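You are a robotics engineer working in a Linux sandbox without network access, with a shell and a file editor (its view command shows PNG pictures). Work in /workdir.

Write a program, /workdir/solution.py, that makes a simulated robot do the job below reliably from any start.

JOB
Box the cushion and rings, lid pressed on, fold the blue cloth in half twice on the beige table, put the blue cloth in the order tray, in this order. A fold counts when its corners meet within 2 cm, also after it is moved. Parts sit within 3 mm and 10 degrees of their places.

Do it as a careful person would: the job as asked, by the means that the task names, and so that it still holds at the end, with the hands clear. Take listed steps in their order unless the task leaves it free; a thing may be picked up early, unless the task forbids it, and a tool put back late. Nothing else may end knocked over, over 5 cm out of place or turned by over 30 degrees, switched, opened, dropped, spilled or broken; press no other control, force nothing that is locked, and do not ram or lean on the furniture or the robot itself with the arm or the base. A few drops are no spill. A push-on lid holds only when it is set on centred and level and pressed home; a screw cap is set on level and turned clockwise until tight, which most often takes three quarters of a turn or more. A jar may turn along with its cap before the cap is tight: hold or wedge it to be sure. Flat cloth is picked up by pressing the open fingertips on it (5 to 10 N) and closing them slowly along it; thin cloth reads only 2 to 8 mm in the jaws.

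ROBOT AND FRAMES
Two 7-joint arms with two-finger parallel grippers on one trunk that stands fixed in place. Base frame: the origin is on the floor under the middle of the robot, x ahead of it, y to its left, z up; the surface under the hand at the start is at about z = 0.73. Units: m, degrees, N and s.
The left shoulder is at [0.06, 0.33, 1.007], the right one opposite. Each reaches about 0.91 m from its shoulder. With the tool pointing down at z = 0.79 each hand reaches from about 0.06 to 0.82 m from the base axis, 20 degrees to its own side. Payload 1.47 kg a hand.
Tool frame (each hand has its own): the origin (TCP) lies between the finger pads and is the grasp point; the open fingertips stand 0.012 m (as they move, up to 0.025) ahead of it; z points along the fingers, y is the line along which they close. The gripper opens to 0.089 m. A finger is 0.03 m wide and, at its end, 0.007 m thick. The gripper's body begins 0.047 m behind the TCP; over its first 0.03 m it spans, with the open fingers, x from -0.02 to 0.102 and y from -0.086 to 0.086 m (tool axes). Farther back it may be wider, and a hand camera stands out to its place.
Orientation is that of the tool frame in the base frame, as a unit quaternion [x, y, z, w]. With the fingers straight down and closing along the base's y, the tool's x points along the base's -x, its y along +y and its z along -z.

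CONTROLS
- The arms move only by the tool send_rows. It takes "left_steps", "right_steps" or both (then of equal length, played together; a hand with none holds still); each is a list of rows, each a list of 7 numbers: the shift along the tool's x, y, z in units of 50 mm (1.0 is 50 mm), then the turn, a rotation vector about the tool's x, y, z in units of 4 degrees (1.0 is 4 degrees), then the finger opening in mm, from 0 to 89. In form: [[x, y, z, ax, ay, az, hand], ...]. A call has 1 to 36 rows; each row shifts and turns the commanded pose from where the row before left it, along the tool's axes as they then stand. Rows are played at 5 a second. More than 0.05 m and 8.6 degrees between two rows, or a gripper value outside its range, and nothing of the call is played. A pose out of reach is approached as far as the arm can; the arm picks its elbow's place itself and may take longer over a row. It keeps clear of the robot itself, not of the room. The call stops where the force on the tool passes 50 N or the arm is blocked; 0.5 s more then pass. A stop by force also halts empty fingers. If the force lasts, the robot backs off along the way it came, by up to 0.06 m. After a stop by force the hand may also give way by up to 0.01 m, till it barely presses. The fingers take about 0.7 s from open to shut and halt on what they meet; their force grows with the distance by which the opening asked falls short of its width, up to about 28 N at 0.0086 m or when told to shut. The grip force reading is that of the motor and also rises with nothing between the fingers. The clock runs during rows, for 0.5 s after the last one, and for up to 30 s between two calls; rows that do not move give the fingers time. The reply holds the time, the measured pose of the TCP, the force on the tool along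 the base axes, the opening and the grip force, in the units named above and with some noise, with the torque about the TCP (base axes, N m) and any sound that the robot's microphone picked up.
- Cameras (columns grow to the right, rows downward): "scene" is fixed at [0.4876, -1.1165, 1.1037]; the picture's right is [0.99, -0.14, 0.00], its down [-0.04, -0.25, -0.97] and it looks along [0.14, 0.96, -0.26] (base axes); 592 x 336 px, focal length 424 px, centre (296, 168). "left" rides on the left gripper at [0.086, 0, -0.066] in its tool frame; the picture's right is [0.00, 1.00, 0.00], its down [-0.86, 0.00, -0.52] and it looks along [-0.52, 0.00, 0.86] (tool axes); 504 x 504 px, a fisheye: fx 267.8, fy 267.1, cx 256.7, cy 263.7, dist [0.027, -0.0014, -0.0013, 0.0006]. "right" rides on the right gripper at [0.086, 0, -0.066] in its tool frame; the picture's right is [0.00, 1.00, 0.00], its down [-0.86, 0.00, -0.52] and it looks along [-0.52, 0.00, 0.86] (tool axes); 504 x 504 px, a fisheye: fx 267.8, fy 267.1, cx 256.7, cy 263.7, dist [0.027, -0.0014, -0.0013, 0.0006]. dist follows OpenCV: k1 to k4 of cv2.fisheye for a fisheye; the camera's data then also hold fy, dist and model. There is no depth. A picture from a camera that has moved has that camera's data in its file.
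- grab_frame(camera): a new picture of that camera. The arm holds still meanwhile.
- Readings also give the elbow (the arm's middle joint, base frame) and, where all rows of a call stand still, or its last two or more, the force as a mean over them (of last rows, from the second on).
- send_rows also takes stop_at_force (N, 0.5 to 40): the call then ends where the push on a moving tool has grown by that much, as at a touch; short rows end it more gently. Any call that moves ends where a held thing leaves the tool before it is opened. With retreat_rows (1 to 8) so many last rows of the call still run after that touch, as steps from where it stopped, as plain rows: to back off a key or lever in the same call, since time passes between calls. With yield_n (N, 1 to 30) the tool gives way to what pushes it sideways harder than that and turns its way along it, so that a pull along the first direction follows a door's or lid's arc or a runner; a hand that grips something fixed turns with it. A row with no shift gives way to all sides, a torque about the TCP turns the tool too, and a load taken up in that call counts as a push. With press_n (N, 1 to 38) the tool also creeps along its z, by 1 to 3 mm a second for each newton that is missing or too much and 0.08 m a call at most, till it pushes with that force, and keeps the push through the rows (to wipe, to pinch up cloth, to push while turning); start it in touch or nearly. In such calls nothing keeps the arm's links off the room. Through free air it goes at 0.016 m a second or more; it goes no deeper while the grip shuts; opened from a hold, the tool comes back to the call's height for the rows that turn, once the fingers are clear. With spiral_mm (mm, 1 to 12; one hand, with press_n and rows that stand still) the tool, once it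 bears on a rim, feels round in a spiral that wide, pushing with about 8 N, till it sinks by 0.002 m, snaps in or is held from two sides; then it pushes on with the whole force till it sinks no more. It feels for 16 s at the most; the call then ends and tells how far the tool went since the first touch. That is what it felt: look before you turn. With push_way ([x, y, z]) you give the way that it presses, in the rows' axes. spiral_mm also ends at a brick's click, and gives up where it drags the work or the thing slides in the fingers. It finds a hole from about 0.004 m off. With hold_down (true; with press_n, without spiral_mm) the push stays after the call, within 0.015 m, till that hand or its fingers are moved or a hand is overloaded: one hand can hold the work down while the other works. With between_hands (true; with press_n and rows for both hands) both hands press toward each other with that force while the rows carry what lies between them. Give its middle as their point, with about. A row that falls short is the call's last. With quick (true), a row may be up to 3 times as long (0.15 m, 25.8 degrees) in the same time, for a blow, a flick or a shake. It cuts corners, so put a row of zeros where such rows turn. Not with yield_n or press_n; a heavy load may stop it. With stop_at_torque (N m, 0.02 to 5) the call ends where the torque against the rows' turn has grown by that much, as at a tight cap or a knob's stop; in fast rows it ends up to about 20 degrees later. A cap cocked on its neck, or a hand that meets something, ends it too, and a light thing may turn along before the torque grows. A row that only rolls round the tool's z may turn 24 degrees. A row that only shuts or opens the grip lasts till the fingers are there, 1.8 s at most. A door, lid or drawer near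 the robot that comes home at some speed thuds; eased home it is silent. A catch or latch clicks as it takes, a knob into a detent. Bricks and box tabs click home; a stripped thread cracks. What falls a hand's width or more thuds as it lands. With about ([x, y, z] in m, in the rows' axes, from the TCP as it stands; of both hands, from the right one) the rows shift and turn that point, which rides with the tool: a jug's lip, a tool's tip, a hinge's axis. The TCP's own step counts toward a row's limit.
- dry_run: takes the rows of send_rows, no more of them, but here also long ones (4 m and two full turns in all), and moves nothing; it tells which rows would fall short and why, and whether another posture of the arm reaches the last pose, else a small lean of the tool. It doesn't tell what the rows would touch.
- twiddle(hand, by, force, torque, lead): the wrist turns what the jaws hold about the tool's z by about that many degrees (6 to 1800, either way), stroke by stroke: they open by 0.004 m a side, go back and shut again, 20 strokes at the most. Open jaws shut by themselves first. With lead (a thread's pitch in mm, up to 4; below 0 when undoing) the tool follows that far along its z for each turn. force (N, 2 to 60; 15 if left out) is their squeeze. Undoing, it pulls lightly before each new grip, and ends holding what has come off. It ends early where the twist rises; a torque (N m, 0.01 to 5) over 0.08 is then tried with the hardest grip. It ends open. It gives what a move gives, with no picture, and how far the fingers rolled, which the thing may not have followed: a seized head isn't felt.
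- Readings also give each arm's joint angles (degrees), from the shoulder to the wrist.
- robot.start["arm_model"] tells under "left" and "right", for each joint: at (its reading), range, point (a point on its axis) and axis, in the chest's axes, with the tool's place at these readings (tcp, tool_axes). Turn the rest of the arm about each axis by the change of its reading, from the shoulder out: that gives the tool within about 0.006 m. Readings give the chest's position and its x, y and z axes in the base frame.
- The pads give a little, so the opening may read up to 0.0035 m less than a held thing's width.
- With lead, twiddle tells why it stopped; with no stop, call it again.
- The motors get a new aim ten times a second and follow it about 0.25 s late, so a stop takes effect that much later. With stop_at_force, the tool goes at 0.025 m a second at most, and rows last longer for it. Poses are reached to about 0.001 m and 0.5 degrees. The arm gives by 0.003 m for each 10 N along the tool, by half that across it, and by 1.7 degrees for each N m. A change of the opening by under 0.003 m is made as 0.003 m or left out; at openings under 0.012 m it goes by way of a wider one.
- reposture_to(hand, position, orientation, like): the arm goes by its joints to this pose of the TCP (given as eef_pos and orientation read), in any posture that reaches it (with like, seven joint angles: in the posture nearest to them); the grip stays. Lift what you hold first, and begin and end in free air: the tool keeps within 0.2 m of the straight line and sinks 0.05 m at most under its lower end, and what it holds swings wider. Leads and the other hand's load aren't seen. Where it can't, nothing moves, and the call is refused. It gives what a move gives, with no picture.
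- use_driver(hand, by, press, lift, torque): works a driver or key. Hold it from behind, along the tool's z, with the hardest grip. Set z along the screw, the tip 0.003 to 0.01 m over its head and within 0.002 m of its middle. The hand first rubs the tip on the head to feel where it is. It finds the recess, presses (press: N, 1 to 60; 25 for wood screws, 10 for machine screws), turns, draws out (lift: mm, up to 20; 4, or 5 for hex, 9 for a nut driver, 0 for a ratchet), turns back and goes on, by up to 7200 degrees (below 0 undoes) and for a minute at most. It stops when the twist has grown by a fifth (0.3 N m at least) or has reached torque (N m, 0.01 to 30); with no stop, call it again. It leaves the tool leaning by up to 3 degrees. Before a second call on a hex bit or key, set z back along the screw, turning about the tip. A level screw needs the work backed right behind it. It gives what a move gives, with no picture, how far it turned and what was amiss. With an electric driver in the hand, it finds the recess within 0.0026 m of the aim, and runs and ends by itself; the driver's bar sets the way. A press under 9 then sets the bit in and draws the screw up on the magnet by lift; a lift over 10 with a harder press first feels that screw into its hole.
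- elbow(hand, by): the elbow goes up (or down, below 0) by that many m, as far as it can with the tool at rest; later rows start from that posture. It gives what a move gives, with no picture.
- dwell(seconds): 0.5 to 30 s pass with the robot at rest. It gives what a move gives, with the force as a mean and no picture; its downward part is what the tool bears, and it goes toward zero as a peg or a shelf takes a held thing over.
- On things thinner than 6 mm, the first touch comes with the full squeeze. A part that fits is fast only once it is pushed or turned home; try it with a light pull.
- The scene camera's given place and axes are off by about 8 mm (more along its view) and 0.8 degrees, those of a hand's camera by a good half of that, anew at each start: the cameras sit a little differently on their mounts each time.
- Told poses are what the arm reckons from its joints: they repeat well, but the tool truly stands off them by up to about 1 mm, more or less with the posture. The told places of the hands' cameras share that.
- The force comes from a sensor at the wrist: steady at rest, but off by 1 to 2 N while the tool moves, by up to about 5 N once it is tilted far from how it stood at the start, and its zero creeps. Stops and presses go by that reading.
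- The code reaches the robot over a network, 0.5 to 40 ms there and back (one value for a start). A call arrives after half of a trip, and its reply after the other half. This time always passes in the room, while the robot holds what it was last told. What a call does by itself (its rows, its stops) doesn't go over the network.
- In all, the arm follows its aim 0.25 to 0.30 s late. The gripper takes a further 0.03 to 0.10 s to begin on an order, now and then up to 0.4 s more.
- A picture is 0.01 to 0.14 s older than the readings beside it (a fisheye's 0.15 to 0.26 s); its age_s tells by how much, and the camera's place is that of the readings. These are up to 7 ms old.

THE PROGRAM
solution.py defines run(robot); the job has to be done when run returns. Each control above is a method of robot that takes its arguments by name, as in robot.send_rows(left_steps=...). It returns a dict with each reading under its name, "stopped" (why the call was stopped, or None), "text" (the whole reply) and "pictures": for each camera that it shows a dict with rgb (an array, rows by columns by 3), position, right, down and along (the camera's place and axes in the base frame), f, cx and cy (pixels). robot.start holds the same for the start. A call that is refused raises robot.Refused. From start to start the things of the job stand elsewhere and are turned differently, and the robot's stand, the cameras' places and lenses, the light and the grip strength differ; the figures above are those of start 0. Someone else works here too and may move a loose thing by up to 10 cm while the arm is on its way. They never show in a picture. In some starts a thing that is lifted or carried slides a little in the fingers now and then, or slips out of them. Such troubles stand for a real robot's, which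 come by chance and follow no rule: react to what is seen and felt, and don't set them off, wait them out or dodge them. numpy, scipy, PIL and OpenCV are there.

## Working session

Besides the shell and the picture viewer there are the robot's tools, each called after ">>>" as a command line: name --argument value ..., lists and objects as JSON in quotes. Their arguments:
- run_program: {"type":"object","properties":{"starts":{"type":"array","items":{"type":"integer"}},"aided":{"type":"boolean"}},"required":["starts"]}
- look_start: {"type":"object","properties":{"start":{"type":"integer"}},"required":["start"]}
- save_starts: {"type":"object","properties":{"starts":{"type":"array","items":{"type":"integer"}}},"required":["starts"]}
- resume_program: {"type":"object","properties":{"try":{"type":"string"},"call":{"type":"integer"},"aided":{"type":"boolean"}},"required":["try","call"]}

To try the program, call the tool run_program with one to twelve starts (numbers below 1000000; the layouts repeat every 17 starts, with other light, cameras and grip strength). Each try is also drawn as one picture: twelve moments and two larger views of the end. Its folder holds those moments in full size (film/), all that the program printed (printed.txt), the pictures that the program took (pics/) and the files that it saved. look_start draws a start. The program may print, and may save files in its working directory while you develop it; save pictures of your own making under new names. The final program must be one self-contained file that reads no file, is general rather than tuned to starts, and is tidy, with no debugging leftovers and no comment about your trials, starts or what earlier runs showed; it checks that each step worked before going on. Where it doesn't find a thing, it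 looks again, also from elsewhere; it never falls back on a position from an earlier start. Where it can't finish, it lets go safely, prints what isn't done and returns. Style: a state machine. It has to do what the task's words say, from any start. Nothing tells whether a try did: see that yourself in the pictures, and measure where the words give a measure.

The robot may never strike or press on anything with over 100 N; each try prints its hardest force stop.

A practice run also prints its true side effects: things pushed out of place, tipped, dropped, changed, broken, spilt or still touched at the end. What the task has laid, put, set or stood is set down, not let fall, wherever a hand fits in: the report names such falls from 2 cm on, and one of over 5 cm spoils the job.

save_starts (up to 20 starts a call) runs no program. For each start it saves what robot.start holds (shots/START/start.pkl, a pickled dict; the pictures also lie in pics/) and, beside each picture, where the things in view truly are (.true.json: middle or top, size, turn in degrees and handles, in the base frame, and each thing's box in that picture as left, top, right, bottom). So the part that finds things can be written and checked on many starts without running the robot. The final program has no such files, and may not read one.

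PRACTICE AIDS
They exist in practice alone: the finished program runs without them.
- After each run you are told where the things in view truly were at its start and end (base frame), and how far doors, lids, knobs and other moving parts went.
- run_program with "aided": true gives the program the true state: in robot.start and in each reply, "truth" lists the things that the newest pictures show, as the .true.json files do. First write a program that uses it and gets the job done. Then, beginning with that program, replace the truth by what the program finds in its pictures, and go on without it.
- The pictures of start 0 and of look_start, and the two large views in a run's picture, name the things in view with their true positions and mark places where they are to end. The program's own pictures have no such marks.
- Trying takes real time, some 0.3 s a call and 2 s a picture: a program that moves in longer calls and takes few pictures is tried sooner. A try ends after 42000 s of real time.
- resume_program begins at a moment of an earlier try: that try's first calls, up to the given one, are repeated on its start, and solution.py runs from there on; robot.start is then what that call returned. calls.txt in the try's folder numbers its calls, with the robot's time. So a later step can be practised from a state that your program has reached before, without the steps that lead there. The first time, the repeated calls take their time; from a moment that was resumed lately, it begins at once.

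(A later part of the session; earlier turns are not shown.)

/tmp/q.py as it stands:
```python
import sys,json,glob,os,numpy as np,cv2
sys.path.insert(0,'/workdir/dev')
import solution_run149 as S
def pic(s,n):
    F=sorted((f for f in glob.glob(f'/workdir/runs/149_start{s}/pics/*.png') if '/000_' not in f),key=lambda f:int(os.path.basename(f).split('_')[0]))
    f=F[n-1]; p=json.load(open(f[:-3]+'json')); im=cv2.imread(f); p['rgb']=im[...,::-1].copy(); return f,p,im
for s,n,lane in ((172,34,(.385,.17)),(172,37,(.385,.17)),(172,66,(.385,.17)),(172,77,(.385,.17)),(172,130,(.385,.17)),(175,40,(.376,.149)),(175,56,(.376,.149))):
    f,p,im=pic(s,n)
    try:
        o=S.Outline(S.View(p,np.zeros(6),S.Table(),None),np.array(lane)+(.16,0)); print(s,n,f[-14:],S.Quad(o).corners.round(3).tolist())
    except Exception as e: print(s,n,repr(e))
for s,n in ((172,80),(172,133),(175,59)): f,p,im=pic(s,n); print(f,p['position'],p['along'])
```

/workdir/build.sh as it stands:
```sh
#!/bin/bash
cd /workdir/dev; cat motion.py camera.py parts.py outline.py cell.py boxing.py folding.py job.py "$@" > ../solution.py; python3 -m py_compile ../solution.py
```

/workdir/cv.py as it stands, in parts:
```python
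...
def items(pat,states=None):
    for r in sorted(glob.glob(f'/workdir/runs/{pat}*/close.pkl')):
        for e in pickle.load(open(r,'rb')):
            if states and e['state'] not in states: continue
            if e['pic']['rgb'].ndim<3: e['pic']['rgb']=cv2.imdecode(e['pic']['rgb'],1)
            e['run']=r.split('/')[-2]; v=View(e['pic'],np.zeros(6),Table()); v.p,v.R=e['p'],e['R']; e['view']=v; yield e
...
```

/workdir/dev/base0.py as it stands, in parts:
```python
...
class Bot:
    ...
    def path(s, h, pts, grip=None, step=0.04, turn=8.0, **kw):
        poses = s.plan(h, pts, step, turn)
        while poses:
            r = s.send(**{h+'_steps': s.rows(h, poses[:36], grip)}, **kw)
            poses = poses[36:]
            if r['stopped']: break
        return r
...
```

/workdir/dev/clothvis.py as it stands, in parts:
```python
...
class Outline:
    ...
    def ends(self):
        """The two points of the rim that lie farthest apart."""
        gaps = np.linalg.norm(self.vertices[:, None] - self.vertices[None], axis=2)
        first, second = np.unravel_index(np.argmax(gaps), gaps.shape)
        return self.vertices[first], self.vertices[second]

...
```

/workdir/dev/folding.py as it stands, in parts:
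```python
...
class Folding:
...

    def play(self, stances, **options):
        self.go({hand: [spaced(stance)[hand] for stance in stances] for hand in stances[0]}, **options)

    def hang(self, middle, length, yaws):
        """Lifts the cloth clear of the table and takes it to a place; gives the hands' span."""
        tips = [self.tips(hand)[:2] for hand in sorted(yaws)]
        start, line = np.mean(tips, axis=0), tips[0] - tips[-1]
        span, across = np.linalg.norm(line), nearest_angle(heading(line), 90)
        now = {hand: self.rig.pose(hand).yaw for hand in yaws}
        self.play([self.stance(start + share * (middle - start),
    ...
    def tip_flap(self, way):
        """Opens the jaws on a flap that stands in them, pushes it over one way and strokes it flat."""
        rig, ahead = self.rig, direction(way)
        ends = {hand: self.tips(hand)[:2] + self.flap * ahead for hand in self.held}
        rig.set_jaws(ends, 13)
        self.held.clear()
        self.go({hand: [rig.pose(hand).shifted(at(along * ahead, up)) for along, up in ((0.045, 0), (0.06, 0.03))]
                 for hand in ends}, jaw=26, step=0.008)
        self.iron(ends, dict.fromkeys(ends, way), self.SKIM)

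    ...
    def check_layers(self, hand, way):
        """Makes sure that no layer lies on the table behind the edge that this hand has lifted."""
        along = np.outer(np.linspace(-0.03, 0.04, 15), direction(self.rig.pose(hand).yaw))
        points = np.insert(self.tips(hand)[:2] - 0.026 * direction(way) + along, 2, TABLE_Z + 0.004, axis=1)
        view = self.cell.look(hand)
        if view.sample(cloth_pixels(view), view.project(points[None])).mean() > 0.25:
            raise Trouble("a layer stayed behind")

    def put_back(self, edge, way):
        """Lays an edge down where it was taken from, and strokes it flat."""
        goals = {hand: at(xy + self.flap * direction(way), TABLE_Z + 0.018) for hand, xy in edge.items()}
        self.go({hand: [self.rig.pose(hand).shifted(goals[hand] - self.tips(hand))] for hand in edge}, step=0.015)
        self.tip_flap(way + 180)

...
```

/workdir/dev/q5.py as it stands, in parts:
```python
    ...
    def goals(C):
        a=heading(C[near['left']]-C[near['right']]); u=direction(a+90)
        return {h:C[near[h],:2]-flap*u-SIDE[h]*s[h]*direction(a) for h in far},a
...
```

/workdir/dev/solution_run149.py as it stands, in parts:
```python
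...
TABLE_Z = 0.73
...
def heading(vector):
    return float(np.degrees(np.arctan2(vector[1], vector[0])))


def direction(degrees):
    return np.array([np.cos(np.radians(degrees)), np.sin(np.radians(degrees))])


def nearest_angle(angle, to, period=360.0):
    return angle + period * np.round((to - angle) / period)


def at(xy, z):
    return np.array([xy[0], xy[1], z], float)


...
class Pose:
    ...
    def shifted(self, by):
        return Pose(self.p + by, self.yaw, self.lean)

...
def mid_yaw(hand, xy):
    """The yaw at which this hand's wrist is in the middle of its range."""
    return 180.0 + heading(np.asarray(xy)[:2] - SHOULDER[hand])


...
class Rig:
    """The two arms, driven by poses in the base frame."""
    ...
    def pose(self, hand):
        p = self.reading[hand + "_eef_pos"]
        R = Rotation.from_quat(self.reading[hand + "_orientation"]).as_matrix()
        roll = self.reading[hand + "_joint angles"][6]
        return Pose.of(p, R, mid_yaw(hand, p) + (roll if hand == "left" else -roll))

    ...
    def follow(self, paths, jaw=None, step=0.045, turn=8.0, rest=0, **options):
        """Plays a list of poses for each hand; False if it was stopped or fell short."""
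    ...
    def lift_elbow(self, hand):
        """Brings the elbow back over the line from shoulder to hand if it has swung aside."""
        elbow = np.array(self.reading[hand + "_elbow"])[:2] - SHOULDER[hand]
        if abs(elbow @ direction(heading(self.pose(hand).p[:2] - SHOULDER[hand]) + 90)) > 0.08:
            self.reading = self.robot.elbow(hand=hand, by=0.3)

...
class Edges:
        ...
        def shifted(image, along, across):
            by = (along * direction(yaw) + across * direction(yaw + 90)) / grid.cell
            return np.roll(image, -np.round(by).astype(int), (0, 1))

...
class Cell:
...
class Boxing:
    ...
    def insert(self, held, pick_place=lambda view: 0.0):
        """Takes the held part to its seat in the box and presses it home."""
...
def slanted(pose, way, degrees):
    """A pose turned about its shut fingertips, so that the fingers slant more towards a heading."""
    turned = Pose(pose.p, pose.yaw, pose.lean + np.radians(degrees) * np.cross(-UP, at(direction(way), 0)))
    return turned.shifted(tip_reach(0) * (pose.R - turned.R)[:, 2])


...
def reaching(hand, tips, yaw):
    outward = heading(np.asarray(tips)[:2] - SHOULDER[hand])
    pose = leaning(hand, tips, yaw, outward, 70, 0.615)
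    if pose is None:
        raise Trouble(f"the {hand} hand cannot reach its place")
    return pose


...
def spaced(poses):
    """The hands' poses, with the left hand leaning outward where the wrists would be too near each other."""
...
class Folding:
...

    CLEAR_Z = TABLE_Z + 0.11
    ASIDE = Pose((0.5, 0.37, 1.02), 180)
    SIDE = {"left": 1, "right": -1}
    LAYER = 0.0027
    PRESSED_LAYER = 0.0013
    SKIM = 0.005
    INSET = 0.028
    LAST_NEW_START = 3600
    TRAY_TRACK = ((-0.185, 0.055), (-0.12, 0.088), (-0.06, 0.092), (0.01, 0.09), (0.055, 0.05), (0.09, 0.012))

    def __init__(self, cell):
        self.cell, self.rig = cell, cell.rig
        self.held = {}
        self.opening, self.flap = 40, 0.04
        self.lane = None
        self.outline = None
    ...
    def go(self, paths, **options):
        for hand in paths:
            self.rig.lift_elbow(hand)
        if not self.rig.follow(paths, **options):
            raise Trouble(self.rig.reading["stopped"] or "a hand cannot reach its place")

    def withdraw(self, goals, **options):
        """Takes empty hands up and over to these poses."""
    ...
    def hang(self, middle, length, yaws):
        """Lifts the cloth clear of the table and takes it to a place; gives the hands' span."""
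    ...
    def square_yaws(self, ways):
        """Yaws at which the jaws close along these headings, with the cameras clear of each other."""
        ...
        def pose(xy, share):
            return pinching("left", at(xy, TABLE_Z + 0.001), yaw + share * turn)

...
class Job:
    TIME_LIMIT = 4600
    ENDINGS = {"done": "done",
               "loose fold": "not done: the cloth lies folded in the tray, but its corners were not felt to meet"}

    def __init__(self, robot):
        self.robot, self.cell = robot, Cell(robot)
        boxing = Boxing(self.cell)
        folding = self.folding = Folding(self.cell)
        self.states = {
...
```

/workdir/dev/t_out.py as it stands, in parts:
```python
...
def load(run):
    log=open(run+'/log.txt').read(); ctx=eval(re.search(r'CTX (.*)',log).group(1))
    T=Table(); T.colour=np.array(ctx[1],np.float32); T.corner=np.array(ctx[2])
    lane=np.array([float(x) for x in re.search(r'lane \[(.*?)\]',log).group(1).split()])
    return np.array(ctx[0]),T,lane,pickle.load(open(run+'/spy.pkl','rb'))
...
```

```bash
cd /workdir; grep -n -A22 "^class Outline" dev/outline.py; grep -n -A16 "^class Table" dev/camera.py; grep -n -A14 "^def cloth_pixels" dev/*.py | grep -v "_v1\|solution\|_v[0-9]" | head -20
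```

```text
59:class Outline:
60-    """The cloth as seen from above. Its rim and its corners run anticlockwise."""
61-
62-    def __init__(self, view, around):
63-        grid, z = Grid(around, 0.4, 0.001), TABLE_Z + 0.002
64-        mask = (grid.warp(view, cloth_pixels(view), z) > 0.5) & (view.table.depth(grid.points(z)) > -0.015)
65-        mask = ndimage.binary_fill_holes(largest(ndimage.binary_opening(mask, iterations=2)))
66-        self.cover = mask.sum() * grid.cell ** 2 / CLOTH_SIDE ** 2
67-        self.found = self.cover > 0.06
68-        if not self.found:
69-            return
70-        contour = max(cv2.findContours(mask.astype(np.uint8), cv2.RETR_EXTERNAL, cv2.CHAIN_APPROX_NONE)[0], key=len)
71-        self.rim = grid.to_xy(contour[:, 0])
72-        self.inside = grid.to_xy(np.argwhere(mask)[::3, ::-1])
73-        self.centre = self.inside.mean(0)
74-        vertices = grid.to_xy(cv2.approxPolyDP(contour, 0.004 / grid.cell, True)[:, 0])
75-        corners = [Corner(self.rim, np.argmin(np.linalg.norm(self.rim - p, axis=1))) for p in vertices]
76-        self.corners = [corner for corner in corners if corner.angle < 150]
77-
78-    def inward(self, point, radius=0.045):
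79-        near = self.inside[np.linalg.norm(self.inside - point, axis=1) < radius]
80-        return unit((near.mean(0) if len(near) else self.centre) - point)
81-
115:class Table:
116-    """The table's colour, and its near and right edges as far as views from high up have shown them."""
117-
118-    def __init__(self):
119-        self.colour = None
120-        self.corner = np.full(2, np.inf)
121-
122-    def extend(self, view):
123-        if self.colour is None:
124-            self.colour = view.white
125-        grid = Grid(view.p, 0.36, 0.002)
126-        level, green, blue = (grid.warp(view, image, TABLE_Z) for image in (view.level, view.green, view.blue))
127-        plain = (np.abs(green) < 0.06) & (np.abs(blue) < 0.08) & (level > -0.6)
128-        plain = largest(ndimage.binary_opening(plain & grid.shown(view, TABLE_Z), iterations=3))
129-        if not plain.any():
130-            return
131-        for axis in (0, 1):
dev/outline.py:10:def cloth_pixels(view):
dev/outline.py-11-    return ((view.blue > 0.21) & (view.green > 0.06) & (view.blue > 0.6 * view.green)).astype(np.float32)
dev/outline.py-12-
dev/outline.py-13-
dev/outline.py-14-class Leg:
dev/outline.py-15-    """The straight stretch of an outline that begins at a vertex."""
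dev/outline.py-16-
dev/outline.py-17-    def __init__(self, rim):
dev/outline.py-18-        away = np.maximum.accumulate(np.linalg.norm(rim - rim[0], axis=1))
dev/outline.py-19-        self.length = 0.05
dev/outline.py-20-        for _ in range(4):
dev/outline.py-21-            points = rim[(away > 0.008) & (away < max(self.length - 0.008, 0.025))]
dev/outline.py-22-            self.origin = points.mean(0)
dev/outline.py-23-            self.way = np.linalg.svd(points - self.origin, full_matrices=False)[2][0]
dev/outline.py-24-            self.way *= np.sign(self.way @ (self.origin - rim[0]))
--
```

```bash
cd /workdir; sed -i 's/S.Table(),None/T,None/; s/^def pic/T=S.Table(); T.corner=np.array([.29,-.5])\ndef pic/' /tmp/q.py; python3 /tmp/q.py
```

```text
172 34 /227_right.png [[0.474, -0.048], [0.758, 0.021], [0.719, 0.335], [0.415, 0.262]]
172 37 /306_right.png [[0.381, 0.017], [0.696, -0.014], [0.711, 0.302], [0.4, 0.332]]
172 66 /573_right.png [[0.444, 0.014], [0.727, 0.052], [0.729, 0.327], [0.41, 0.313]]
172 77 /673_right.png [[0.386, 0.048], [0.703, 0.043], [0.713, 0.2], [0.39, 0.204]]
172 130 1281_right.png [[0.386, 0.047], [0.7, 0.041], [0.713, 0.195], [0.392, 0.208]]
175 40 /318_right.png [[0.38, -0.01], [0.681, 0.003], [0.662, 0.308], [0.37, 0.295]]
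175 56 /450_right.png [[0.382, 0.029], [0.686, 0.011], [0.693, 0.171], [0.382, 0.176]]
/workdir/runs/149_start172/pics/690_right.png [0.5743, -0.0164, 0.9106] [0.0592, 0.5169, -0.854]
/workdir/runs/149_start172/pics/1300_right.png [0.5734, -0.018, 0.91] [0.0663, 0.5167, -0.8536]
/workdir/runs/149_start175/pics/471_right.png [0.5667, -0.0391, 0.9104] [0.0799, 0.5162, -0.8527]
```

```bash
cd /workdir; cat > dev/rt.py <<'E'
def info(rig,tag):
    R=rig.reading
    print(tag,round(R['time'],1),{k:v for k,v in R.items() if 'reach' in k},R['stopped'],'elb',R['left_elbow'],R['right_elbow'],'J',R['left_joint angles'],R['right_joint angles'])
def strip(F,Q):
    rig=F.rig; Q=np.array(Q); m=(Q[1]+Q[2])/2
    F.withdraw({hand: reaching(hand, at(m + (0, 0.1 * side), F.CLEAR_Z), 180 + 90 * side) for hand, side in F.SIDE.items()},jaw=0)
    starts={'left':Q[2],'right':Q[1]}; ends={'left':Q[3],'right':Q[0]}; flap=0.04; allowance=(-0.011,-0.001)
    way = heading(sum(ends[hand] - starts[hand] for hand in starts))
    ahead, inward = direction(way), {hand: direction(way + 90 * F.SIDE[hand]) for hand in starts}
    edge = {hand: xy + F.INSET * inward[hand] for hand, xy in starts.items()}
    yaws = F.square_yaws(dict.fromkeys(starts, way))
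    def stance(hand, share, height):
        goal = ends[hand] + allowance + F.INSET * inward[hand]
        tips = at(edge[hand] + share * (goal - edge[hand]) + (1 - 2 * share) * flap * ahead, TABLE_Z + height)
        return slanted(reaching(hand, tips, yaws[hand]), way + 180, share * 12)
    for track in (((0,0.03),),((0.12,0.05),(0.3,0.09)),((0.5,0.112),(0.72,0.093)),((0.88,0.056),)):
        S=[spaced({hand: stance(hand,*p) for hand in starts}) for p in track]
        for h in starts: rig.lift_elbow(h)
        rig.follow({h:[s[h] for s in S] for h in starts},step=0.018,rest=2); info(rig,track)
        print('    ',[(h,((rig.pose(h).p-S[-1][h].p)*1000).round(),np.degrees(S[-1][h].lean).round()) for h in starts])
def run(robot):
    F=Job(robot).folding; rig=F.rig; F.lane=np.array([.385,.17])
    strip(F,[[0.386, 0.048], [0.703, 0.05], [0.713, 0.195], [0.39, 0.204]])
    yaws={'left':270,'right':90}
    for x,z in ((0.6,0.3),(0.74,0.305),(0.76,0.305),(0.775,0.305),(0.79,0.305),(0.79,0.275)):
        s=F.stance(np.array([x,.17]),TABLE_Z+z,0.25,90,yaws); rig.follow({h:[s[h]] for h in s},step=0.035,rest=1); info(rig,(x,z))
E
./build.sh rt.py
```

```text
(no output)
```

>>> run_program --starts '[2]' --aided true

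```text
start 2: the program ran to its end; ended at 27 s after 13 calls; force stops 0; side effects: none; picture: runs/150_start2/film.png
truly, at the start (base frame, m): ring box middle [0.422, -0.08, 0.747], turned 107.0 degrees; ring cushion middle [0.402, -0.2, 0.751], turned -42.0 degrees; copper ring middle [0.492, -0.164, 0.75], turned -36.0 degrees; copper ring middle [0.514, -0.086, 0.75], turned -63.0 degrees; copper ring middle [0.607, 0.03, 0.741], turned 71.0 degrees; ring box lid middle [0.624, -0.122, 0.751], turned 79.0 degrees; blue cloth middle [0.522, 0.2, 0.747], its own corners [[0.576, 0.117, 0.733], [0.513, 0.198, 0.731], [0.444, 0.309, 0.731], [0.566, 0.224, 0.731]], 24% lying open; beige table top [0.696, 0.202, 0.73], turned 90.0 degrees; order tray top [0.48, 0.528, 0.734], turned -116.0 degrees; grey work board middle [0.498, -0.155, 0.737], turned -86.0 degrees
truly, at the end (base frame, m): ring box middle [0.422, -0.08, 0.747], turned 107.0 degrees; ring cushion middle [0.402, -0.2, 0.751], turned -42.0 degrees; copper ring middle [0.492, -0.164, 0.75], turned -36.0 degrees; copper ring middle [0.514, -0.086, 0.75], turned -63.0 degrees; copper ring middle [0.607, 0.03, 0.741], turned 71.0 degrees; ring box lid middle [0.624, -0.122, 0.751], turned 79.0 degrees; blue cloth middle [0.522, 0.2, 0.747], its own corners [[0.576, 0.117, 0.733], [0.513, 0.198, 0.731], [0.444, 0.309, 0.731], [0.566, 0.224, 0.731]], 24% lying open; beige table top [0.696, 0.202, 0.73], turned 90.0 degrees; order tray top [0.48, 0.528, 0.734], turned -116.0 degrees; grey work board middle [0.498, -0.155, 0.737], turned -86.0 degrees
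((0, 0.03),) 11.8 {} None elb [0.2891, 0.2381, 1.1729] [0.261, -0.1389, 1.116] J [26.7, 46.6, -23.3, 84.1, 39.3, 57.9, 76.6] [47.7, 59.2, -23.4, 63.4, 24.9, 51.7, 113.4]
     [('left', array([-1., -0., -1.]), array([-16.,   2.,   0.])), ('right', array([1., 0., 1.]), array([ 6., -8.,  0.]))]
((0.12, 0.05), (0.3, 0.09)) 14.2 {} None elb [0.2072, 0.2538, 1.254] [0.2161, -0.14, 1.174] J [35.7, 24.4, -26.7, 110.6, 36.2, 47.6, 75.9] [56.1, 46.6, -26.7, 74.5, 19.7, 60.5, 118.5]
     [('left', array([-0., -0., -1.]), array([-16.,  -2.,   0.])), ('right', array([ 0., -0.,  0.]), array([-0., -4.,  0.]))]
((0.5, 0.112), (0.72, 0.093)) 16.8 {} None elb [0.1179, 0.3081, 1.2979] [0.134, -0.16, 1.2401] J [43.4, 2.1, -27.1, 140.2, 29.5, 29.2, 81.0] [75.6, 29.7, -33.7, 105.1, 13.8, 44.3, 127.6]
     [('left', array([0., 0., 0.]), array([-16.,  -8.,   0.])), ('right', array([-0.,  0.,  0.]), array([-0., -9.,  0.]))]
((0.88, 0.056),) 18.5 {} None elb [0.1121, 0.3082, 1.299] [0.1171, -0.1593, 1.244] J [45.0, 0.8, -24.0, 150.2, 40.3, 18.1, 72.9] [80.8, 28.5, -33.6, 114.8, 12.7, 35.0, 131.6]
     [('left', array([-0., -0.,  1.]), array([-16., -10.,   0.])), ('right', array([-0., -1., -1.]), array([ -0., -11.,   0.]))]
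(0.6, 0.3) 21.3 {} None elb [0.173, 0.2919, 1.2799] [0.201, -0.182, 1.2229] J [33.1, 14.5, -35.0, 87.4, 8.8, 80.8, 87.7] [54.6, 34.6, -32.9, 61.4, 19.1, 80.4, 116.1]
(0.74, 0.305) 23.0 {} None elb [0.254, 0.279, 1.227] [0.2321, -0.1841, 1.2018] J [22.7, 33.5, -31.6, 64.0, 18.8, 72.9, 84.1] [47.2, 40.1, -30.7, 62.6, 25.3, 50.6, 107.4]
(0.76, 0.305) 24.1 {} None elb [0.2661, 0.28, 1.216] [0.235, -0.1811, 1.196] J [20.9, 36.5, -30.9, 60.2, 20.2, 71.5, 83.9] [47.4, 41.7, -32.4, 63.1, 29.6, 45.2, 104.3]
(0.775, 0.305) 25.1 {} None elb [0.2621, 0.2779, 1.2189] [0.2451, -0.1799, 1.1861] J [21.8, 35.6, -31.0, 63.5, 20.5, 65.3, 83.4] [45.9, 44.2, -32.0, 59.9, 29.9, 44.2, 104.6]
(0.79, 0.305) 26.0 {} None elb [0.2721, 0.28, 1.2099] [0.2459, -0.1799, 1.184] J [20.1, 38.1, -30.3, 60.1, 21.7, 64.6, 83.3] [45.4, 44.6, -30.8, 62.0, 31.8, 37.1, 102.0]
(0.79, 0.275) 27.1 {} None elb [0.2749, 0.2781, 1.206] [0.251, -0.177, 1.1771] J [20.5, 39.1, -29.9, 62.7, 21.8, 62.5, 83.2] [45.0, 46.3, -30.1, 62.5, 32.0, 37.1, 101.9]
```

```bash
cd /workdir; ./build.sh; cmp solution.py dev/solution_run149.py && echo restored
```

```text
restored
```

```bash
cd /workdir; python3 - <<'E'
s=open('dev/rt.py').read()
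s=s.replace("    F.withdraw({hand: reaching(hand, at(m +","""    F.withdraw(Cell.PARK); F.withdraw({'left':F.ASIDE,"right": reaching("right", at(F.lane + (0.14, -0.08), 1.0), 180)})
    for xy,outward in ((Q[0],225),(Q[1],315)):
        F.withdraw({'right':reaching('right', at(xy - 0.055 * direction(outward), TABLE_Z + 0.07),nearest_angle(outward + 180, mid_yaw('right', xy)))}); info(rig,'sight')
    F.withdraw({hand: reaching(hand, at(m +""")
s=s[:s.index("    yaws={'left':270")]+'''    yaws={'left':270,'right':90}
    F.withdraw(Cell.PARK); F.withdraw({'left':F.ASIDE,"right": reaching("right", at(F.lane + (0.14, -0.08), 1.0), 180)})
    P={'left':(0.43,0.30),'right':(0.415,0.045)}
    F.go({h:[reaching(h,at(P[h],z),yaws[h]) for z in (F.CLEAR_Z,TABLE_Z+.03)] for h in P}); info(rig,'near')
    try: F.hang(np.array([.79,.17]),0.26,yaws)
    except Trouble: pass
    info(rig,'hang')
    print({h:[j['range'] for j in robot.start['arm_model'][h]['joints']] if 'joints' in robot.start['arm_model'][h] else list(robot.start['arm_model'][h]) for h in P})
'''
open('dev/rt.py','w').write(s)
E
./build.sh rt.py
```

```text
(no output)
```

>>> run_program --starts '[2]' --aided true

```text
start 2: the program ran to its end; ended at 66 s after 24 calls; force stops 0; side effects: none; picture: runs/151_start2/film.png
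truly, at the start (base frame, m): ring box middle [0.422, -0.08, 0.747], turned 107.0 degrees; ring cushion middle [0.402, -0.2, 0.751], turned -42.0 degrees; copper ring middle [0.492, -0.164, 0.75], turned -36.0 degrees; copper ring middle [0.514, -0.086, 0.75], turned -63.0 degrees; copper ring middle [0.607, 0.03, 0.741], turned 71.0 degrees; ring box lid middle [0.624, -0.122, 0.751], turned 79.0 degrees; blue cloth middle [0.522, 0.2, 0.747], its own corners [[0.576, 0.117, 0.733], [0.513, 0.198, 0.731], [0.444, 0.309, 0.731], [0.566, 0.224, 0.731]], 24% lying open; beige table top [0.696, 0.202, 0.73], turned 90.0 degrees; order tray top [0.48, 0.528, 0.734], turned -116.0 degrees; grey work board middle [0.498, -0.155, 0.737], turned -86.0 degrees
truly, at the end (base frame, m): ring box middle [0.422, -0.08, 0.747], turned 107.0 degrees; ring cushion middle [0.402, -0.2, 0.751], turned -42.0 degrees; copper ring middle [0.492, -0.164, 0.75], turned -36.0 degrees; copper ring middle [0.514, -0.086, 0.75], turned -63.0 degrees; copper ring middle [0.607, 0.03, 0.741], turned 71.0 degrees; ring box lid middle [0.624, -0.122, 0.751], turned 79.0 degrees; blue cloth middle [0.522, 0.2, 0.747], its own corners [[0.576, 0.117, 0.733], [0.513, 0.198, 0.731], [0.444, 0.309, 0.731], [0.566, 0.224, 0.731]], 24% lying open; beige table top [0.696, 0.202, 0.73], turned 90.0 degrees; order tray top [0.48, 0.528, 0.734], turned -116.0 degrees
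sight 17.1 {} None elb [0.0761, 0.334, 1.3041] [0.2678, -0.277, 1.213] J [0.3, -7.1, -4.8, 115.9, -1.1, 70.9, -4.3] [2.8, 39.7, 54.4, 105.0, -39.0, 56.1, -150.7]
sight 28.8 {} None elb [0.0761, 0.334, 1.3041] [0.2551, -0.1359, 1.121] J [0.3, -7.1, -4.8, 115.9, -1.1, 70.9, -4.3] [49.9, 58.5, -28.2, 59.2, 27.8, 57.9, 68.2]
((0, 0.03),) 35.7 {} None elb [0.298, 0.295, 1.1821] [0.2499, -0.123, 1.106] J [8.0, 43.8, 2.0, 85.5, 18.6, 52.0, 87.2] [53.4, 62.1, -34.3, 62.9, 36.7, 54.5, 108.4]
     [('left', array([-1.,  0., -0.]), array([-16.,   2.,   0.])), ('right', array([-0.,  0., -1.]), array([ 6., -8.,  0.]))]
((0.12, 0.05), (0.3, 0.09)) 38.9 {} None elb [0.2161, 0.303, 1.2589] [0.204, -0.1199, 1.1621] J [9.0, 22.0, 2.7, 111.6, 21.1, 42.9, 85.6] [62.9, 50.5, -38.5, 73.2, 30.1, 63.6, 113.9]
     [('left', array([ 1.,  0., -0.]), array([-16.,  -2.,   0.])), ('right', array([ 0., -0.,  0.]), array([-0., -4.,  0.]))]
((0.5, 0.112), (0.72, 0.093)) 41.5 {} None elb [0.119, 0.3129, 1.298] [0.1111, -0.1361, 1.2269] J [11.1, 1.8, 5.3, 140.7, 28.3, 28.2, 81.7] [86.3, 34.8, -46.6, 104.3, 25.1, 46.6, 120.4]
     [('left', array([ 0.,  0., -0.]), array([-16.,  -8.,   0.])), ('right', array([-0.,  1., -0.]), array([-0., -9.,  0.]))]
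((0.88, 0.056),) 44.3 {} None elb [0.113, 0.31, 1.299] [0.124, -0.1641, 1.2461] J [13.1, 0.8, 7.8, 150.3, 40.0, 17.8, 72.8] [77.6, 27.5, -30.2, 114.9, 9.0, 34.4, 134.5]
     [('left', array([-0.,  0.,  0.]), array([-16., -10.,   0.])), ('right', array([ 0., -1., -0.]), array([ -0., -11.,   0.]))]
near 60.4 {} None elb [0.123, 0.325, 1.298] [0.1891, -0.221, 1.252] J [4.5, 2.2, 0.0, 149.3, -0.1, 28.7, 94.9] [37.1, 24.5, 9.6, 117.5, -6.0, 38.4, 140.0]
hang 66.0 {} None elb [0.2691, 0.3189, 1.2179] [0.2671, -0.235, 1.199] J [3.1, 34.6, -0.9, 61.7, 0.7, 61.8, 91.9] [23.4, 39.8, 5.8, 65.2, -6.5, 33.1, 120.7]
{'left': ['at', 'range', 'point', 'axis', 'slides', 'tcp', 'tool_axes'], 'right': ['at', 'range', 'point', 'axis', 'slides', 'tcp', 'tool_axes']}
```

```bash
cd /workdir; ./build.sh; cmp solution.py dev/solution_run149.py && echo restored
```

```text
restored
```

```bash
cd /workdir; python3 - <<'E'
import pickle,glob
s=pickle.load(open(glob.glob('shots/*/start.pkl')[0],'rb'))
for h in ('left','right'): print(h,s['arm_model'][h]['range'])
p='dev/folding.py'; s=open(p).read()
a='''    def play(self, stances, **options):
        self.go({hand: [spaced(stance)[hand] for stance in stances] for hand in stances[0]}, **options)
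'''
b='''    def play(self, stances, **options):
        """Takes the hands through these stances; if an arm falls short, it tries for the last one again."""
        try:
            self.go({hand: [spaced(stance)[hand] for stance in stances] for hand in stances[0]}, **options)
        except Trouble:
            if self.rig.stopped:
                raise
            self.go({hand: [pose] for hand, pose in spaced(stances[-1]).items()}, **options)
'''
assert s.count(a)==1
open('dev/folding_v17.py','w').write(s); open(p,'w').write(s.replace(a,b))
s=open('dev/rt.py').read()
s=s.replace('''        for h in starts: rig.lift_elbow(h)
        rig.follow({h:[s[h] for s in S] for h in starts},step=0.018,rest=2); info(rig,track)
''','''        try: F.play([{hand: stance(hand,*p) for hand in starts} for p in track],step=0.018,rest=2)
        except Trouble as t: print('TROUBLE',t)
        info(rig,track)
''').replace("for track in (((0,0.03),),","for track in (((0,0.11),(0,0.03),(0,0.01),(0,0.025)),").replace("[[0.386, 0.048], [0.703, 0.05], [0.713, 0.195], [0.39, 0.204]]","[[0.38, 0.062], [0.71, 0.06], [0.715, 0.21], [0.384, 0.214]]")
s=s[:s.index("    print({h:[j[")].replace("[.79,.17]","[.80,.18]").replace("(0.415,0.045)","(0.415,0.07)")
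s+='''_s=Rig.send
def snd(self,rows,**o):
    r=_s(self,rows,**o)
    if not r: info(self,'   SHORT')
    return r
Rig.send=snd
'''
open('dev/rt.py','w').write(s)
E
./build.sh rt.py
```

```text
left [[-175.0, 175.0], [-116.0, 118.0], [-175.0, 175.0], [-3.0, 181.0], [-175.0, 175.0], [-95.0, 178.0], [-175.0, 175.0]]
right [[-175.0, 175.0], [-116.0, 118.0], [-175.0, 175.0], [-3.0, 181.0], [-175.0, 175.0], [-95.0, 178.0], [-175.0, 175.0]]
```

>>> run_program --starts '[2]' --aided true

```text
start 2: the program ran to its end; ended at 63 s after 24 calls; force stops 0; side effects: none; picture: runs/152_start2/film.png
truly, at the start (base frame, m): ring box middle [0.422, -0.08, 0.747], turned 107.0 degrees; ring cushion middle [0.402, -0.2, 0.751], turned -42.0 degrees; copper ring middle [0.492, -0.164, 0.75], turned -36.0 degrees; copper ring middle [0.514, -0.086, 0.75], turned -63.0 degrees; copper ring middle [0.607, 0.03, 0.741], turned 71.0 degrees; ring box lid middle [0.624, -0.122, 0.751], turned 79.0 degrees; blue cloth middle [0.522, 0.2, 0.747], its own corners [[0.576, 0.117, 0.733], [0.513, 0.198, 0.731], [0.444, 0.309, 0.731], [0.566, 0.224, 0.731]], 24% lying open; beige table top [0.696, 0.202, 0.73], turned 90.0 degrees; order tray top [0.48, 0.528, 0.734], turned -116.0 degrees; grey work board middle [0.498, -0.155, 0.737], turned -86.0 degrees
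truly, at the end (base frame, m): ring box middle [0.422, -0.08, 0.747], turned 107.0 degrees; ring cushion middle [0.402, -0.2, 0.751], turned -42.0 degrees; copper ring middle [0.492, -0.164, 0.75], turned -36.0 degrees; copper ring middle [0.514, -0.086, 0.75], turned -63.0 degrees; copper ring middle [0.607, 0.03, 0.741], turned 71.0 degrees; ring box lid middle [0.624, -0.122, 0.751], turned 79.0 degrees; blue cloth middle [0.522, 0.2, 0.747], its own corners [[0.576, 0.117, 0.733], [0.513, 0.198, 0.731], [0.444, 0.309, 0.731], [0.566, 0.224, 0.731]], 24% lying open; beige table top [0.696, 0.202, 0.73], turned 90.0 degrees; order tray top [0.48, 0.528, 0.734], turned -116.0 degrees
sight 16.4 {} None elb [0.0741, 0.3351, 1.3039] [0.2718, -0.269, 1.207] J [0.3, -7.5, -5.1, 116.3, -0.8, 70.8, -4.6] [4.9, 41.2, 54.3, 103.0, -39.6, 56.9, -149.4]
sight 27.3 {} None elb [0.0741, 0.3351, 1.3039] [0.2501, -0.134, 1.1249] J [0.3, -7.5, -5.1, 116.3, -0.8, 70.8, -4.6] [51.1, 57.6, -28.1, 62.7, 29.3, 51.6, 66.9]
((0, 0.11), (0, 0.03), (0, 0.01), (0, 0.025)) 34.6 {} None elb [0.2979, 0.2971, 1.1829] [0.251, -0.12, 1.097] J [7.9, 43.6, 0.7, 86.9, 20.3, 50.3, 84.5] [53.7, 64.0, -35.0, 61.4, 38.7, 52.5, 108.2]
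     [('left', array([-0., -1., -1.]), array([-16.,   1.,   0.])), ('right', array([ 0.,  0., -1.]), array([  7., -10.,   0.]))]
((0.12, 0.05), (0.3, 0.09)) 36.9 {} None elb [0.212, 0.3039, 1.2619] [0.2091, -0.116, 1.1511] J [9.4, 21.0, 0.9, 113.0, 22.2, 42.4, 83.7] [62.4, 53.1, -39.1, 68.7, 31.2, 66.0, 114.7]
     [('left', array([-1.,  0., -1.]), array([-16.,  -3.,   0.])), ('right', array([0., 0., 1.]), array([-0., -4.,  0.]))]
((0.5, 0.112), (0.72, 0.093)) 39.5 {} None elb [0.1142, 0.316, 1.2991] [0.1081, -0.1293, 1.2209] J [11.5, 0.7, 3.5, 141.9, 29.3, 28.5, 79.6] [87.3, 36.6, -47.5, 102.4, 27.0, 47.7, 120.2]
     [('left', array([0., 1., 0.]), array([-16.,  -8.,   0.])), ('right', array([-0., -0., -0.]), array([-0., -9.,  0.]))]
((0.88, 0.056),) 42.3 {} None elb [0.1071, 0.3131, 1.3001] [0.116, -0.1528, 1.24] J [13.8, -0.5, 5.9, 151.7, 41.3, 18.1, 71.0] [81.5, 29.7, -33.3, 112.8, 13.1, 36.1, 133.0]
     [('left', array([-0., -0.,  1.]), array([-16., -10.,   0.])), ('right', array([-0., -1.,  0.]), array([ -0., -11.,   0.]))]
near 57.8 {} None elb [0.125, 0.3252, 1.297] [0.193, -0.208, 1.2438] J [5.3, 2.6, -0.8, 149.2, 0.0, 28.7, 94.4] [39.8, 27.2, 9.1, 112.9, -6.6, 40.2, 142.9]
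hang 62.6 {} None elb [0.268, 0.318, 1.219] [0.2761, -0.2259, 1.1841] J [3.8, 34.4, -1.6, 62.7, 1.0, 58.6, 92.3] [24.4, 43.4, 5.8, 62.2, -6.8, 28.6, 121.8]
```

```bash
cd /workdir; ./build.sh
```

```text
(no output)
```

```bash
cd /workdir; python3 - <<'E'
s=open('dev/rt.py').read()
a=s.index("    F.withdraw(Cell.PARK); F.withdraw({'left':F.ASIDE"); b=s.index("    starts={'left':Q[2]")
s=s[:a]+"    info(rig,'begin')\n"+s[b:]
s=s.replace("for track in (((0,0.11),(0,0.03),(0,0.01),(0,0.025)),((0.12,0.05),(0.3,0.09)),","for track in (").replace("((0.88,0.056),))","((0.88,0.056),(0.97,0.032)))")
a=s.index("def run(robot):"); b=s.index("_s=Rig.send")
s=s[:a]+'''def run(robot):
    F=Job(robot).folding; F.lane=np.array([.376,.149])
    strip(F,[[0.382,0.029],[0.686,0.011],[0.693,0.171],[0.382,0.176]])
'''+s[b:]
open('dev/rt2.py','w').write(s); print(s)
E
./build.sh rt2.py
```

```text
def info(rig,tag):
    R=rig.reading
    print(tag,round(R['time'],1),{k:v for k,v in R.items() if 'reach' in k},R['stopped'],'elb',R['left_elbow'],R['right_elbow'],'J',R['left_joint angles'],R['right_joint angles'])
def strip(F,Q):
    rig=F.rig; Q=np.array(Q); m=(Q[1]+Q[2])/2
    info(rig,'begin')
    starts={'left':Q[2],'right':Q[1]}; ends={'left':Q[3],'right':Q[0]}; flap=0.04; allowance=(-0.011,-0.001)
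    way = heading(sum(ends[hand] - starts[hand] for hand in starts))
    ahead, inward = direction(way), {hand: direction(way + 90 * F.SIDE[hand]) for hand in starts}
    edge = {hand: xy + F.INSET * inward[hand] for hand, xy in starts.items()}
    yaws = F.square_yaws(dict.fromkeys(starts, way))
    def stance(hand, share, height):
        goal = ends[hand] + allowance + F.INSET * inward[hand]
        tips = at(edge[hand] + share * (goal - edge[hand]) + (1 - 2 * share) * flap * ahead, TABLE_Z + height)
        return slanted(reaching(hand, tips, yaws[hand]), way + 180, share * 12)
    for track in (((0.5,0.112),(0.72,0.093)),((0.88,0.056),(0.97,0.032))):
        S=[spaced({hand: stance(hand,*p) for hand in starts}) for p in track]
        try: F.play([{hand: stance(hand,*p) for hand in starts} for p in track],step=0.018,rest=2)
        except Trouble as t: print('TROUBLE',t)
        info(rig,track)
        print('    ',[(h,((rig.pose(h).p-S[-1][h].p)*1000).round(),np.degrees(S[-1][h].lean).round()) for h in starts])
def run(robot):
    F=Job(robot).folding; F.lane=np.array([.376,.149])
    strip(F,[[0.382,0.029],[0.686,0.011],[0.693,0.171],[0.382,0.176]])
_s=Rig.send
def snd(self,rows,**o):
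    r=_s(self,rows,**o)
    if not r: info(self,'   SHORT')
    return r
Rig.send=snd
```

>>> resume_program --try "149_start175" --call 421 --aided true

```text
start 175: the program ran to its end; ended at 738 s after 3 calls; force stops 0; side effects: care cloth is still touched; picture: runs/153_start175/film.png
truly, at the start (base frame, m): ring box middle [0.472, -0.085, 0.747], turned -116.0 degrees; ring cushion middle [0.619, -0.094, 0.749], turned -25.0 degrees; copper ring middle [0.498, -0.162, 0.75], turned 151.0 degrees; copper ring middle [0.407, -0.055, 0.75], turned 154.0 degrees; copper ring middle [0.343, -0.206, 0.741], turned -109.0 degrees; ring box lid middle [0.588, -0.328, 0.751], turned -54.0 degrees; blue cloth middle [0.486, 0.169, 0.746], its own corners [[0.537, 0.081, 0.731], [0.478, 0.174, 0.731], [0.423, 0.294, 0.731], [0.552, 0.193, 0.731]], 25% lying open; beige table top [0.696, 0.152, 0.73], turned 90.0 degrees; order tray top [0.535, 0.469, 0.734], turned -86.0 degrees; grey work board middle [0.492, -0.183, 0.737], turned -97.0 degrees; order tray middle [0.535, 0.469, 0.744], turned -86.0 degrees
truly, at the end (base frame, m): ring box middle [0.697, -0.237, 0.738], turned 178.0 degrees; ring cushion middle [0.698, -0.237, 0.746], turned -2.0 degrees; copper ring middle [0.671, -0.237, 0.758], turned 178.0 degrees; copper ring middle [0.724, -0.238, 0.758], turned 178.0 degrees; copper ring middle [0.697, -0.237, 0.758], turned 178.0 degrees; ring box lid middle [0.697, -0.237, 0.762], turned -2.0 degrees; blue cloth middle [0.461, 0.103, 0.739], its own corners [[0.47, 0.057, 0.745], [0.419, 0.029, 0.768], [0.375, 0.038, 0.737], [0.374, 0.048, 0.741]], 26% lying open; beige table top [0.696, 0.152, 0.73], turned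 90.0 degrees; order tray top [0.535, 0.469, 0.734], turned -86.0 degrees; grey work board middle [0.492, -0.183, 0.737], turned -97.0 degrees; order tray middle [0.535, 0.469, 0.744], turned -86.0 degrees
begin 732.3 {} None elb [0.2061, 0.304, 1.265] [0.1879, -0.1309, 1.188] J [7.5, 19.9, 7.6, 115.6, 19.2, 39.2, 87.5] [65.1, 44.4, -38.9, 84.1, 28.3, 58.6, 113.6]
((0.5, 0.112), (0.72, 0.093)) 736.0 {} None elb [0.1129, 0.311, 1.299] [0.1442, -0.1909, 1.2569] J [9.7, 0.7, 11.1, 142.6, 29.1, 25.4, 83.8] [66.4, 23.4, -23.7, 111.3, 4.3, 41.1, 134.1]
     [('left', array([-0.,  0.,  0.]), array([-16.,  -9.,   0.])), ('right', array([-0., -0., -0.]), array([-0., -9.,  0.]))]
((0.88, 0.056), (0.97, 0.032)) 738.1 {} None elb [0.1212, 0.2991, 1.2971] [0.1257, -0.1799, 1.255] J [13.9, 3.2, 17.3, 153.9, 56.8, 8.2, 63.1] [73.7, 24.0, -24.2, 123.5, 0.5, 27.7, 143.7]
     [('left', array([ 0., -0.,  0.]), array([-16., -12.,   0.])), ('right', array([ 0., -1.,  1.]), array([ -0., -12.,   0.]))]
```

```bash
cd /workdir; ./build.sh
```

```text
(no output)
```

```bash
cd /workdir; cp dev/folding_v17.py dev/folding.py; python3 - <<'E'
s=open('dev/rt2.py').read()
a=s.index("    def stance("); b=s.index("def run(robot):")
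s=s[:a]+'''    F.held=dict.fromkeys(starts,0.0); F.flap=flap
    try: F.check_layers('right',way)
    except Trouble as t: print('TROUBLE',t)
    try: F.put_back(edge,way)
    except Trouble as t: print('TROUBLE',t)
    info(rig,'end')
'''+s[b:]
open('dev/rt2.py','w').write(s)
E
./build.sh rt2.py
```

```text
(no output)
```

>>> resume_program --try "149_start175" --call 421 --aided true

```text
start 175: the program ran to its end; ended at 744 s after 5 calls; force stops 0; side effects: none; picture: runs/154_start175/film.png
truly, at the start (base frame, m): ring box middle [0.472, -0.085, 0.747], turned -116.0 degrees; ring cushion middle [0.619, -0.094, 0.749], turned -25.0 degrees; copper ring middle [0.498, -0.162, 0.75], turned 151.0 degrees; copper ring middle [0.407, -0.055, 0.75], turned 154.0 degrees; copper ring middle [0.343, -0.206, 0.741], turned -109.0 degrees; ring box lid middle [0.588, -0.328, 0.751], turned -54.0 degrees; blue cloth middle [0.486, 0.169, 0.746], its own corners [[0.537, 0.081, 0.731], [0.478, 0.174, 0.731], [0.423, 0.294, 0.731], [0.552, 0.193, 0.731]], 25% lying open; beige table top [0.696, 0.152, 0.73], turned 90.0 degrees; order tray top [0.535, 0.469, 0.734], turned -86.0 degrees; grey work board middle [0.492, -0.183, 0.737], turned -97.0 degrees; order tray middle [0.535, 0.469, 0.744], turned -86.0 degrees
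truly, at the end (base frame, m): ring box middle [0.697, -0.237, 0.738], turned 178.0 degrees; ring box lid middle [0.697, -0.237, 0.762], turned -2.0 degrees; blue cloth middle [0.542, 0.104, 0.733], its own corners [[0.694, 0.037, 0.732], [0.69, 0.011, 0.731], [0.385, 0.045, 0.736], [0.385, 0.055, 0.741]], 51% lying open; beige table top [0.696, 0.152, 0.73], turned 90.0 degrees; grey work board middle [0.492, -0.183, 0.737], turned -97.0 degrees; black work board middle [0.736, -0.144, 0.516], turned -90.0 degrees; order tray middle [0.535, 0.469, 0.744], turned -86.0 degrees; loop cap middle [0.808, -0.269, 0.527], turned -90.0 degrees; brass cube middle [0.674, -0.299, 0.521], turned -90.0 degrees; white bead middle [0.736, -0.299, 0.519], turned -90.0 degrees
begin 732.3 {} None elb [0.206, 0.3041, 1.2649] [0.188, -0.131, 1.1881] J [7.5, 19.9, 7.6, 115.6, 19.2, 39.2, 87.5] [65.1, 44.4, -38.9, 84.1, 28.3, 58.6, 113.6]
TROUBLE a layer stayed behind
   SHORT 743.8 {'right hand out of reach, approached as far as the arm can': 'row 11 (row 11: the arm is stretched; short by 0.007 m and 0.0 degrees)'} None elb [0.3061, 0.29, 1.17] [0.3159, -0.1793, 1.0161] J [8.2, 46.6, 4.6, 79.1, 15.5, 49.3, 88.9] [33.4, 78.5, -17.0, 21.1, 14.9, 77.8, 120.4]
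TROUBLE a hand cannot reach its place
end 743.8 {'right hand out of reach, approached as far as the arm can': 'row 11 (row 11: the arm is stretched; short by 0.007 m and 0.0 degrees)'} None elb [0.3061, 0.29, 1.17] [0.3159, -0.1793, 1.0161] J [8.2, 46.6, 4.6, 79.1, 15.5, 49.3, 88.9] [33.4, 78.5, -17.0, 21.1, 14.9, 77.8, 120.4]
```

```bash
cd /workdir; python3 - <<'E'
p='dev/folding.py'; s=open(p).read()
def sub(a,b):
    global s
    assert s.count(a)==1,a
    s=s.replace(a,b)
sub('''        self.go({hand: [rig.pose(hand).shifted(at(along * ahead, up)) for along, up in ((0.045, 0), (0.06, 0.03))]
                 for hand in ends}, jaw=26, step=0.008)
''','''        self.play([{hand: reaching(hand, self.tips(hand) + at(along * ahead, up), rig.pose(hand).yaw) for hand in ends}
                   for along, up in ((0.045, 0), (0.06, 0.03))], jaw=26, step=0.008)
''')
sub('''        self.go({hand: [self.rig.pose(hand).shifted(goals[hand] - self.tips(hand))] for hand in edge}, step=0.015)
''','''        self.play([{hand: reaching(hand, goals[hand], self.rig.pose(hand).yaw) for hand in edge}], step=0.015)
''')
open(p,'w').write(s)
E
./build.sh rt2.py
```

```text
(no output)
```

>>> resume_program --try "149_start175" --call 421 --aided true

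```text
start 175: the program ran to its end; ended at 761 s after 14 calls; force stops 0; side effects: none; picture: runs/155_start175/film.png
truly, at the start (base frame, m): ring box middle [0.472, -0.085, 0.747], turned -116.0 degrees; ring cushion middle [0.619, -0.094, 0.749], turned -25.0 degrees; copper ring middle [0.498, -0.162, 0.75], turned 151.0 degrees; copper ring middle [0.407, -0.055, 0.75], turned 154.0 degrees; copper ring middle [0.343, -0.206, 0.741], turned -109.0 degrees; ring box lid middle [0.588, -0.328, 0.751], turned -54.0 degrees; blue cloth middle [0.486, 0.169, 0.746], its own corners [[0.537, 0.081, 0.731], [0.478, 0.174, 0.731], [0.423, 0.294, 0.731], [0.552, 0.193, 0.731]], 25% lying open; beige table top [0.696, 0.152, 0.73], turned 90.0 degrees; order tray top [0.535, 0.469, 0.734], turned -86.0 degrees; grey work board middle [0.492, -0.183, 0.737], turned -97.0 degrees; order tray middle [0.535, 0.469, 0.744], turned -86.0 degrees
truly, at the end (base frame, m): ring box middle [0.697, -0.237, 0.738], turned 178.0 degrees; ring box lid middle [0.697, -0.237, 0.762], turned -2.0 degrees; blue cloth middle [0.532, 0.101, 0.733], its own corners [[0.687, 0.041, 0.733], [0.683, 0.01, 0.731], [0.377, 0.037, 0.736], [0.377, 0.048, 0.741]], 51% lying open; beige table top [0.696, 0.152, 0.73], turned 90.0 degrees; grey work board middle [0.492, -0.183, 0.737], turned -97.0 degrees; order tray middle [0.535, 0.469, 0.744], turned -86.0 degrees; black work board middle [0.736, -0.144, 0.516], turned -90.0 degrees; brass cube middle [0.674, -0.299, 0.521], turned -90.0 degrees; loop cap middle [0.808, -0.269, 0.527], turned -90.0 degrees; white bead middle [0.736, -0.299, 0.519], turned -90.0 degrees
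begin 732.3 {} None elb [0.206, 0.3041, 1.2649] [0.188, -0.131, 1.1881] J [7.5, 19.9, 7.6, 115.6, 19.2, 39.2, 87.5] [65.1, 44.4, -38.9, 84.1, 28.3, 58.6, 113.6]
TROUBLE a layer stayed behind
   SHORT 748.2 {} stopped in row 3 (left hand): the force on the tool changed by as much as was asked; the commanded pose now lies on the row's line, as far along as the tool got elb [0.2591, 0.296, 1.2261] [0.2281, -0.147, 1.1708] J [7.5, 32.6, 8.7, 113.9, 23.3, 22.3, 81.2] [51.8, 47.0, -21.0, 85.7, 13.2, 42.1, 121.1]
   SHORT 749.9 {} stopped in row 3 (right hand): the force on the tool changed by as much as was asked; the commanded pose now lies on the row's line, as far along as the tool got elb [0.2591, 0.296, 1.2261] [0.2328, -0.1428, 1.161] J [7.5, 32.5, 8.7, 113.9, 23.4, 22.3, 81.2] [51.2, 49.1, -20.3, 85.4, 13.8, 40.3, 120.8]
end 760.7 {} None elb [0.273, 0.2901, 1.2111] [0.272, -0.1581, 1.1269] J [9.6, 36.7, 4.4, 96.5, 18.3, 42.1, 87.7] [42.3, 56.6, -17.3, 62.0, 15.1, 61.3, 117.9]
```

```bash
cd /workdir; ./build.sh
```

```text
(no output)
```

```bash
cd /workdir; sed -i 's/TIME_LIMIT = 4600/TIME_LIMIT = 9000/' dev/job.py; sed -i 's/LAST_NEW_START = 3600/LAST_NEW_START = 7600/' dev/folding.py; ./build.sh; diff dev/solution_run149.py solution.py; awk 'length>120{print "long: "FNR}' solution.py; grep -c "def run" solution.py; grep -n -i "truth\|open(\|pickle\|def info\|SHORT'" solution.py; tail -4 solution.py
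python3 - <<'E'
import pickle,glob,sys
sys.path.insert(0,'/workdir'); import solution
class R:
    class Refused(Exception): pass
    start=pickle.load(open(glob.glob('/workdir/shots/*/start.pkl')[0],'rb'))
    def __getattr__(s,n):
        def f(**k): raise R.Refused('refused')
        return f
solution.run(R())
E
for s in $(seq 166 177); do grep -B1 "left the tool" runs/149_start$s/printed.txt | grep " s: " | sed "s/.* s: /$s /"; done | sort | uniq -c; grep -c "first fold$" runs/149_start1*/printed.txt | tr '\n' ' '
```

```text
1452c1452
<     LAST_NEW_START = 3600
---
>     LAST_NEW_START = 7600
1944,1945c1944,1945
<         self.go({hand: [rig.pose(hand).shifted(at(along * ahead, up)) for along, up in ((0.045, 0), (0.06, 0.03))]
<                  for hand in ends}, jaw=26, step=0.008)
---
>         self.play([{hand: reaching(hand, self.tips(hand) + at(along * ahead, up), rig.pose(hand).yaw) for hand in ends}
>                    for along, up in ((0.045, 0), (0.06, 0.03))], jaw=26, step=0.008)
1969c1969
<         self.go({hand: [self.rig.pose(hand).shifted(goals[hand] - self.tips(hand))] for hand in edge}, step=0.015)
---
>         self.play([{hand: reaching(hand, goals[hand], self.rig.pose(hand).yaw) for hand in edge}], step=0.015)
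2129c2129
<     TIME_LIMIT = 4600
---
>     TIME_LIMIT = 9000
2


def run(robot):
    Job(robot).run()
   0 s: survey
  trouble: refused
  trouble: refused
   0 s: survey
  trouble: refused
  trouble: refused
   0 s: survey
  trouble: refused
  trouble: refused
  trouble: refused
not done: the step 'survey' and all that follows it
      3 166 second fold
      1 169 set box
      1 170 set box
      1 170 turn out
      1 171 draw out
      1 172 draw out
      2 173 draw out
      1 173 second fold
      1 174 ring
      1 174 turn out
      1 175 open
      2 176 second fold
      1 177 turn out
runs/149_start166/printed.txt:7 runs/149_start167/printed.txt:1 runs/149_start168/printed.txt:3 runs/149_start169/printed.txt:1 runs/149_start170/printed.txt:1 runs/149_start171/printed.txt:4 runs/149_start172/printed.txt:7 runs/149_start173/printed.txt:6 runs/149_start174/printed.txt:2 runs/149_start175/printed.txt:6 runs/149_start176/printed.txt:4 runs/149_start177/printed.txt:4 
```

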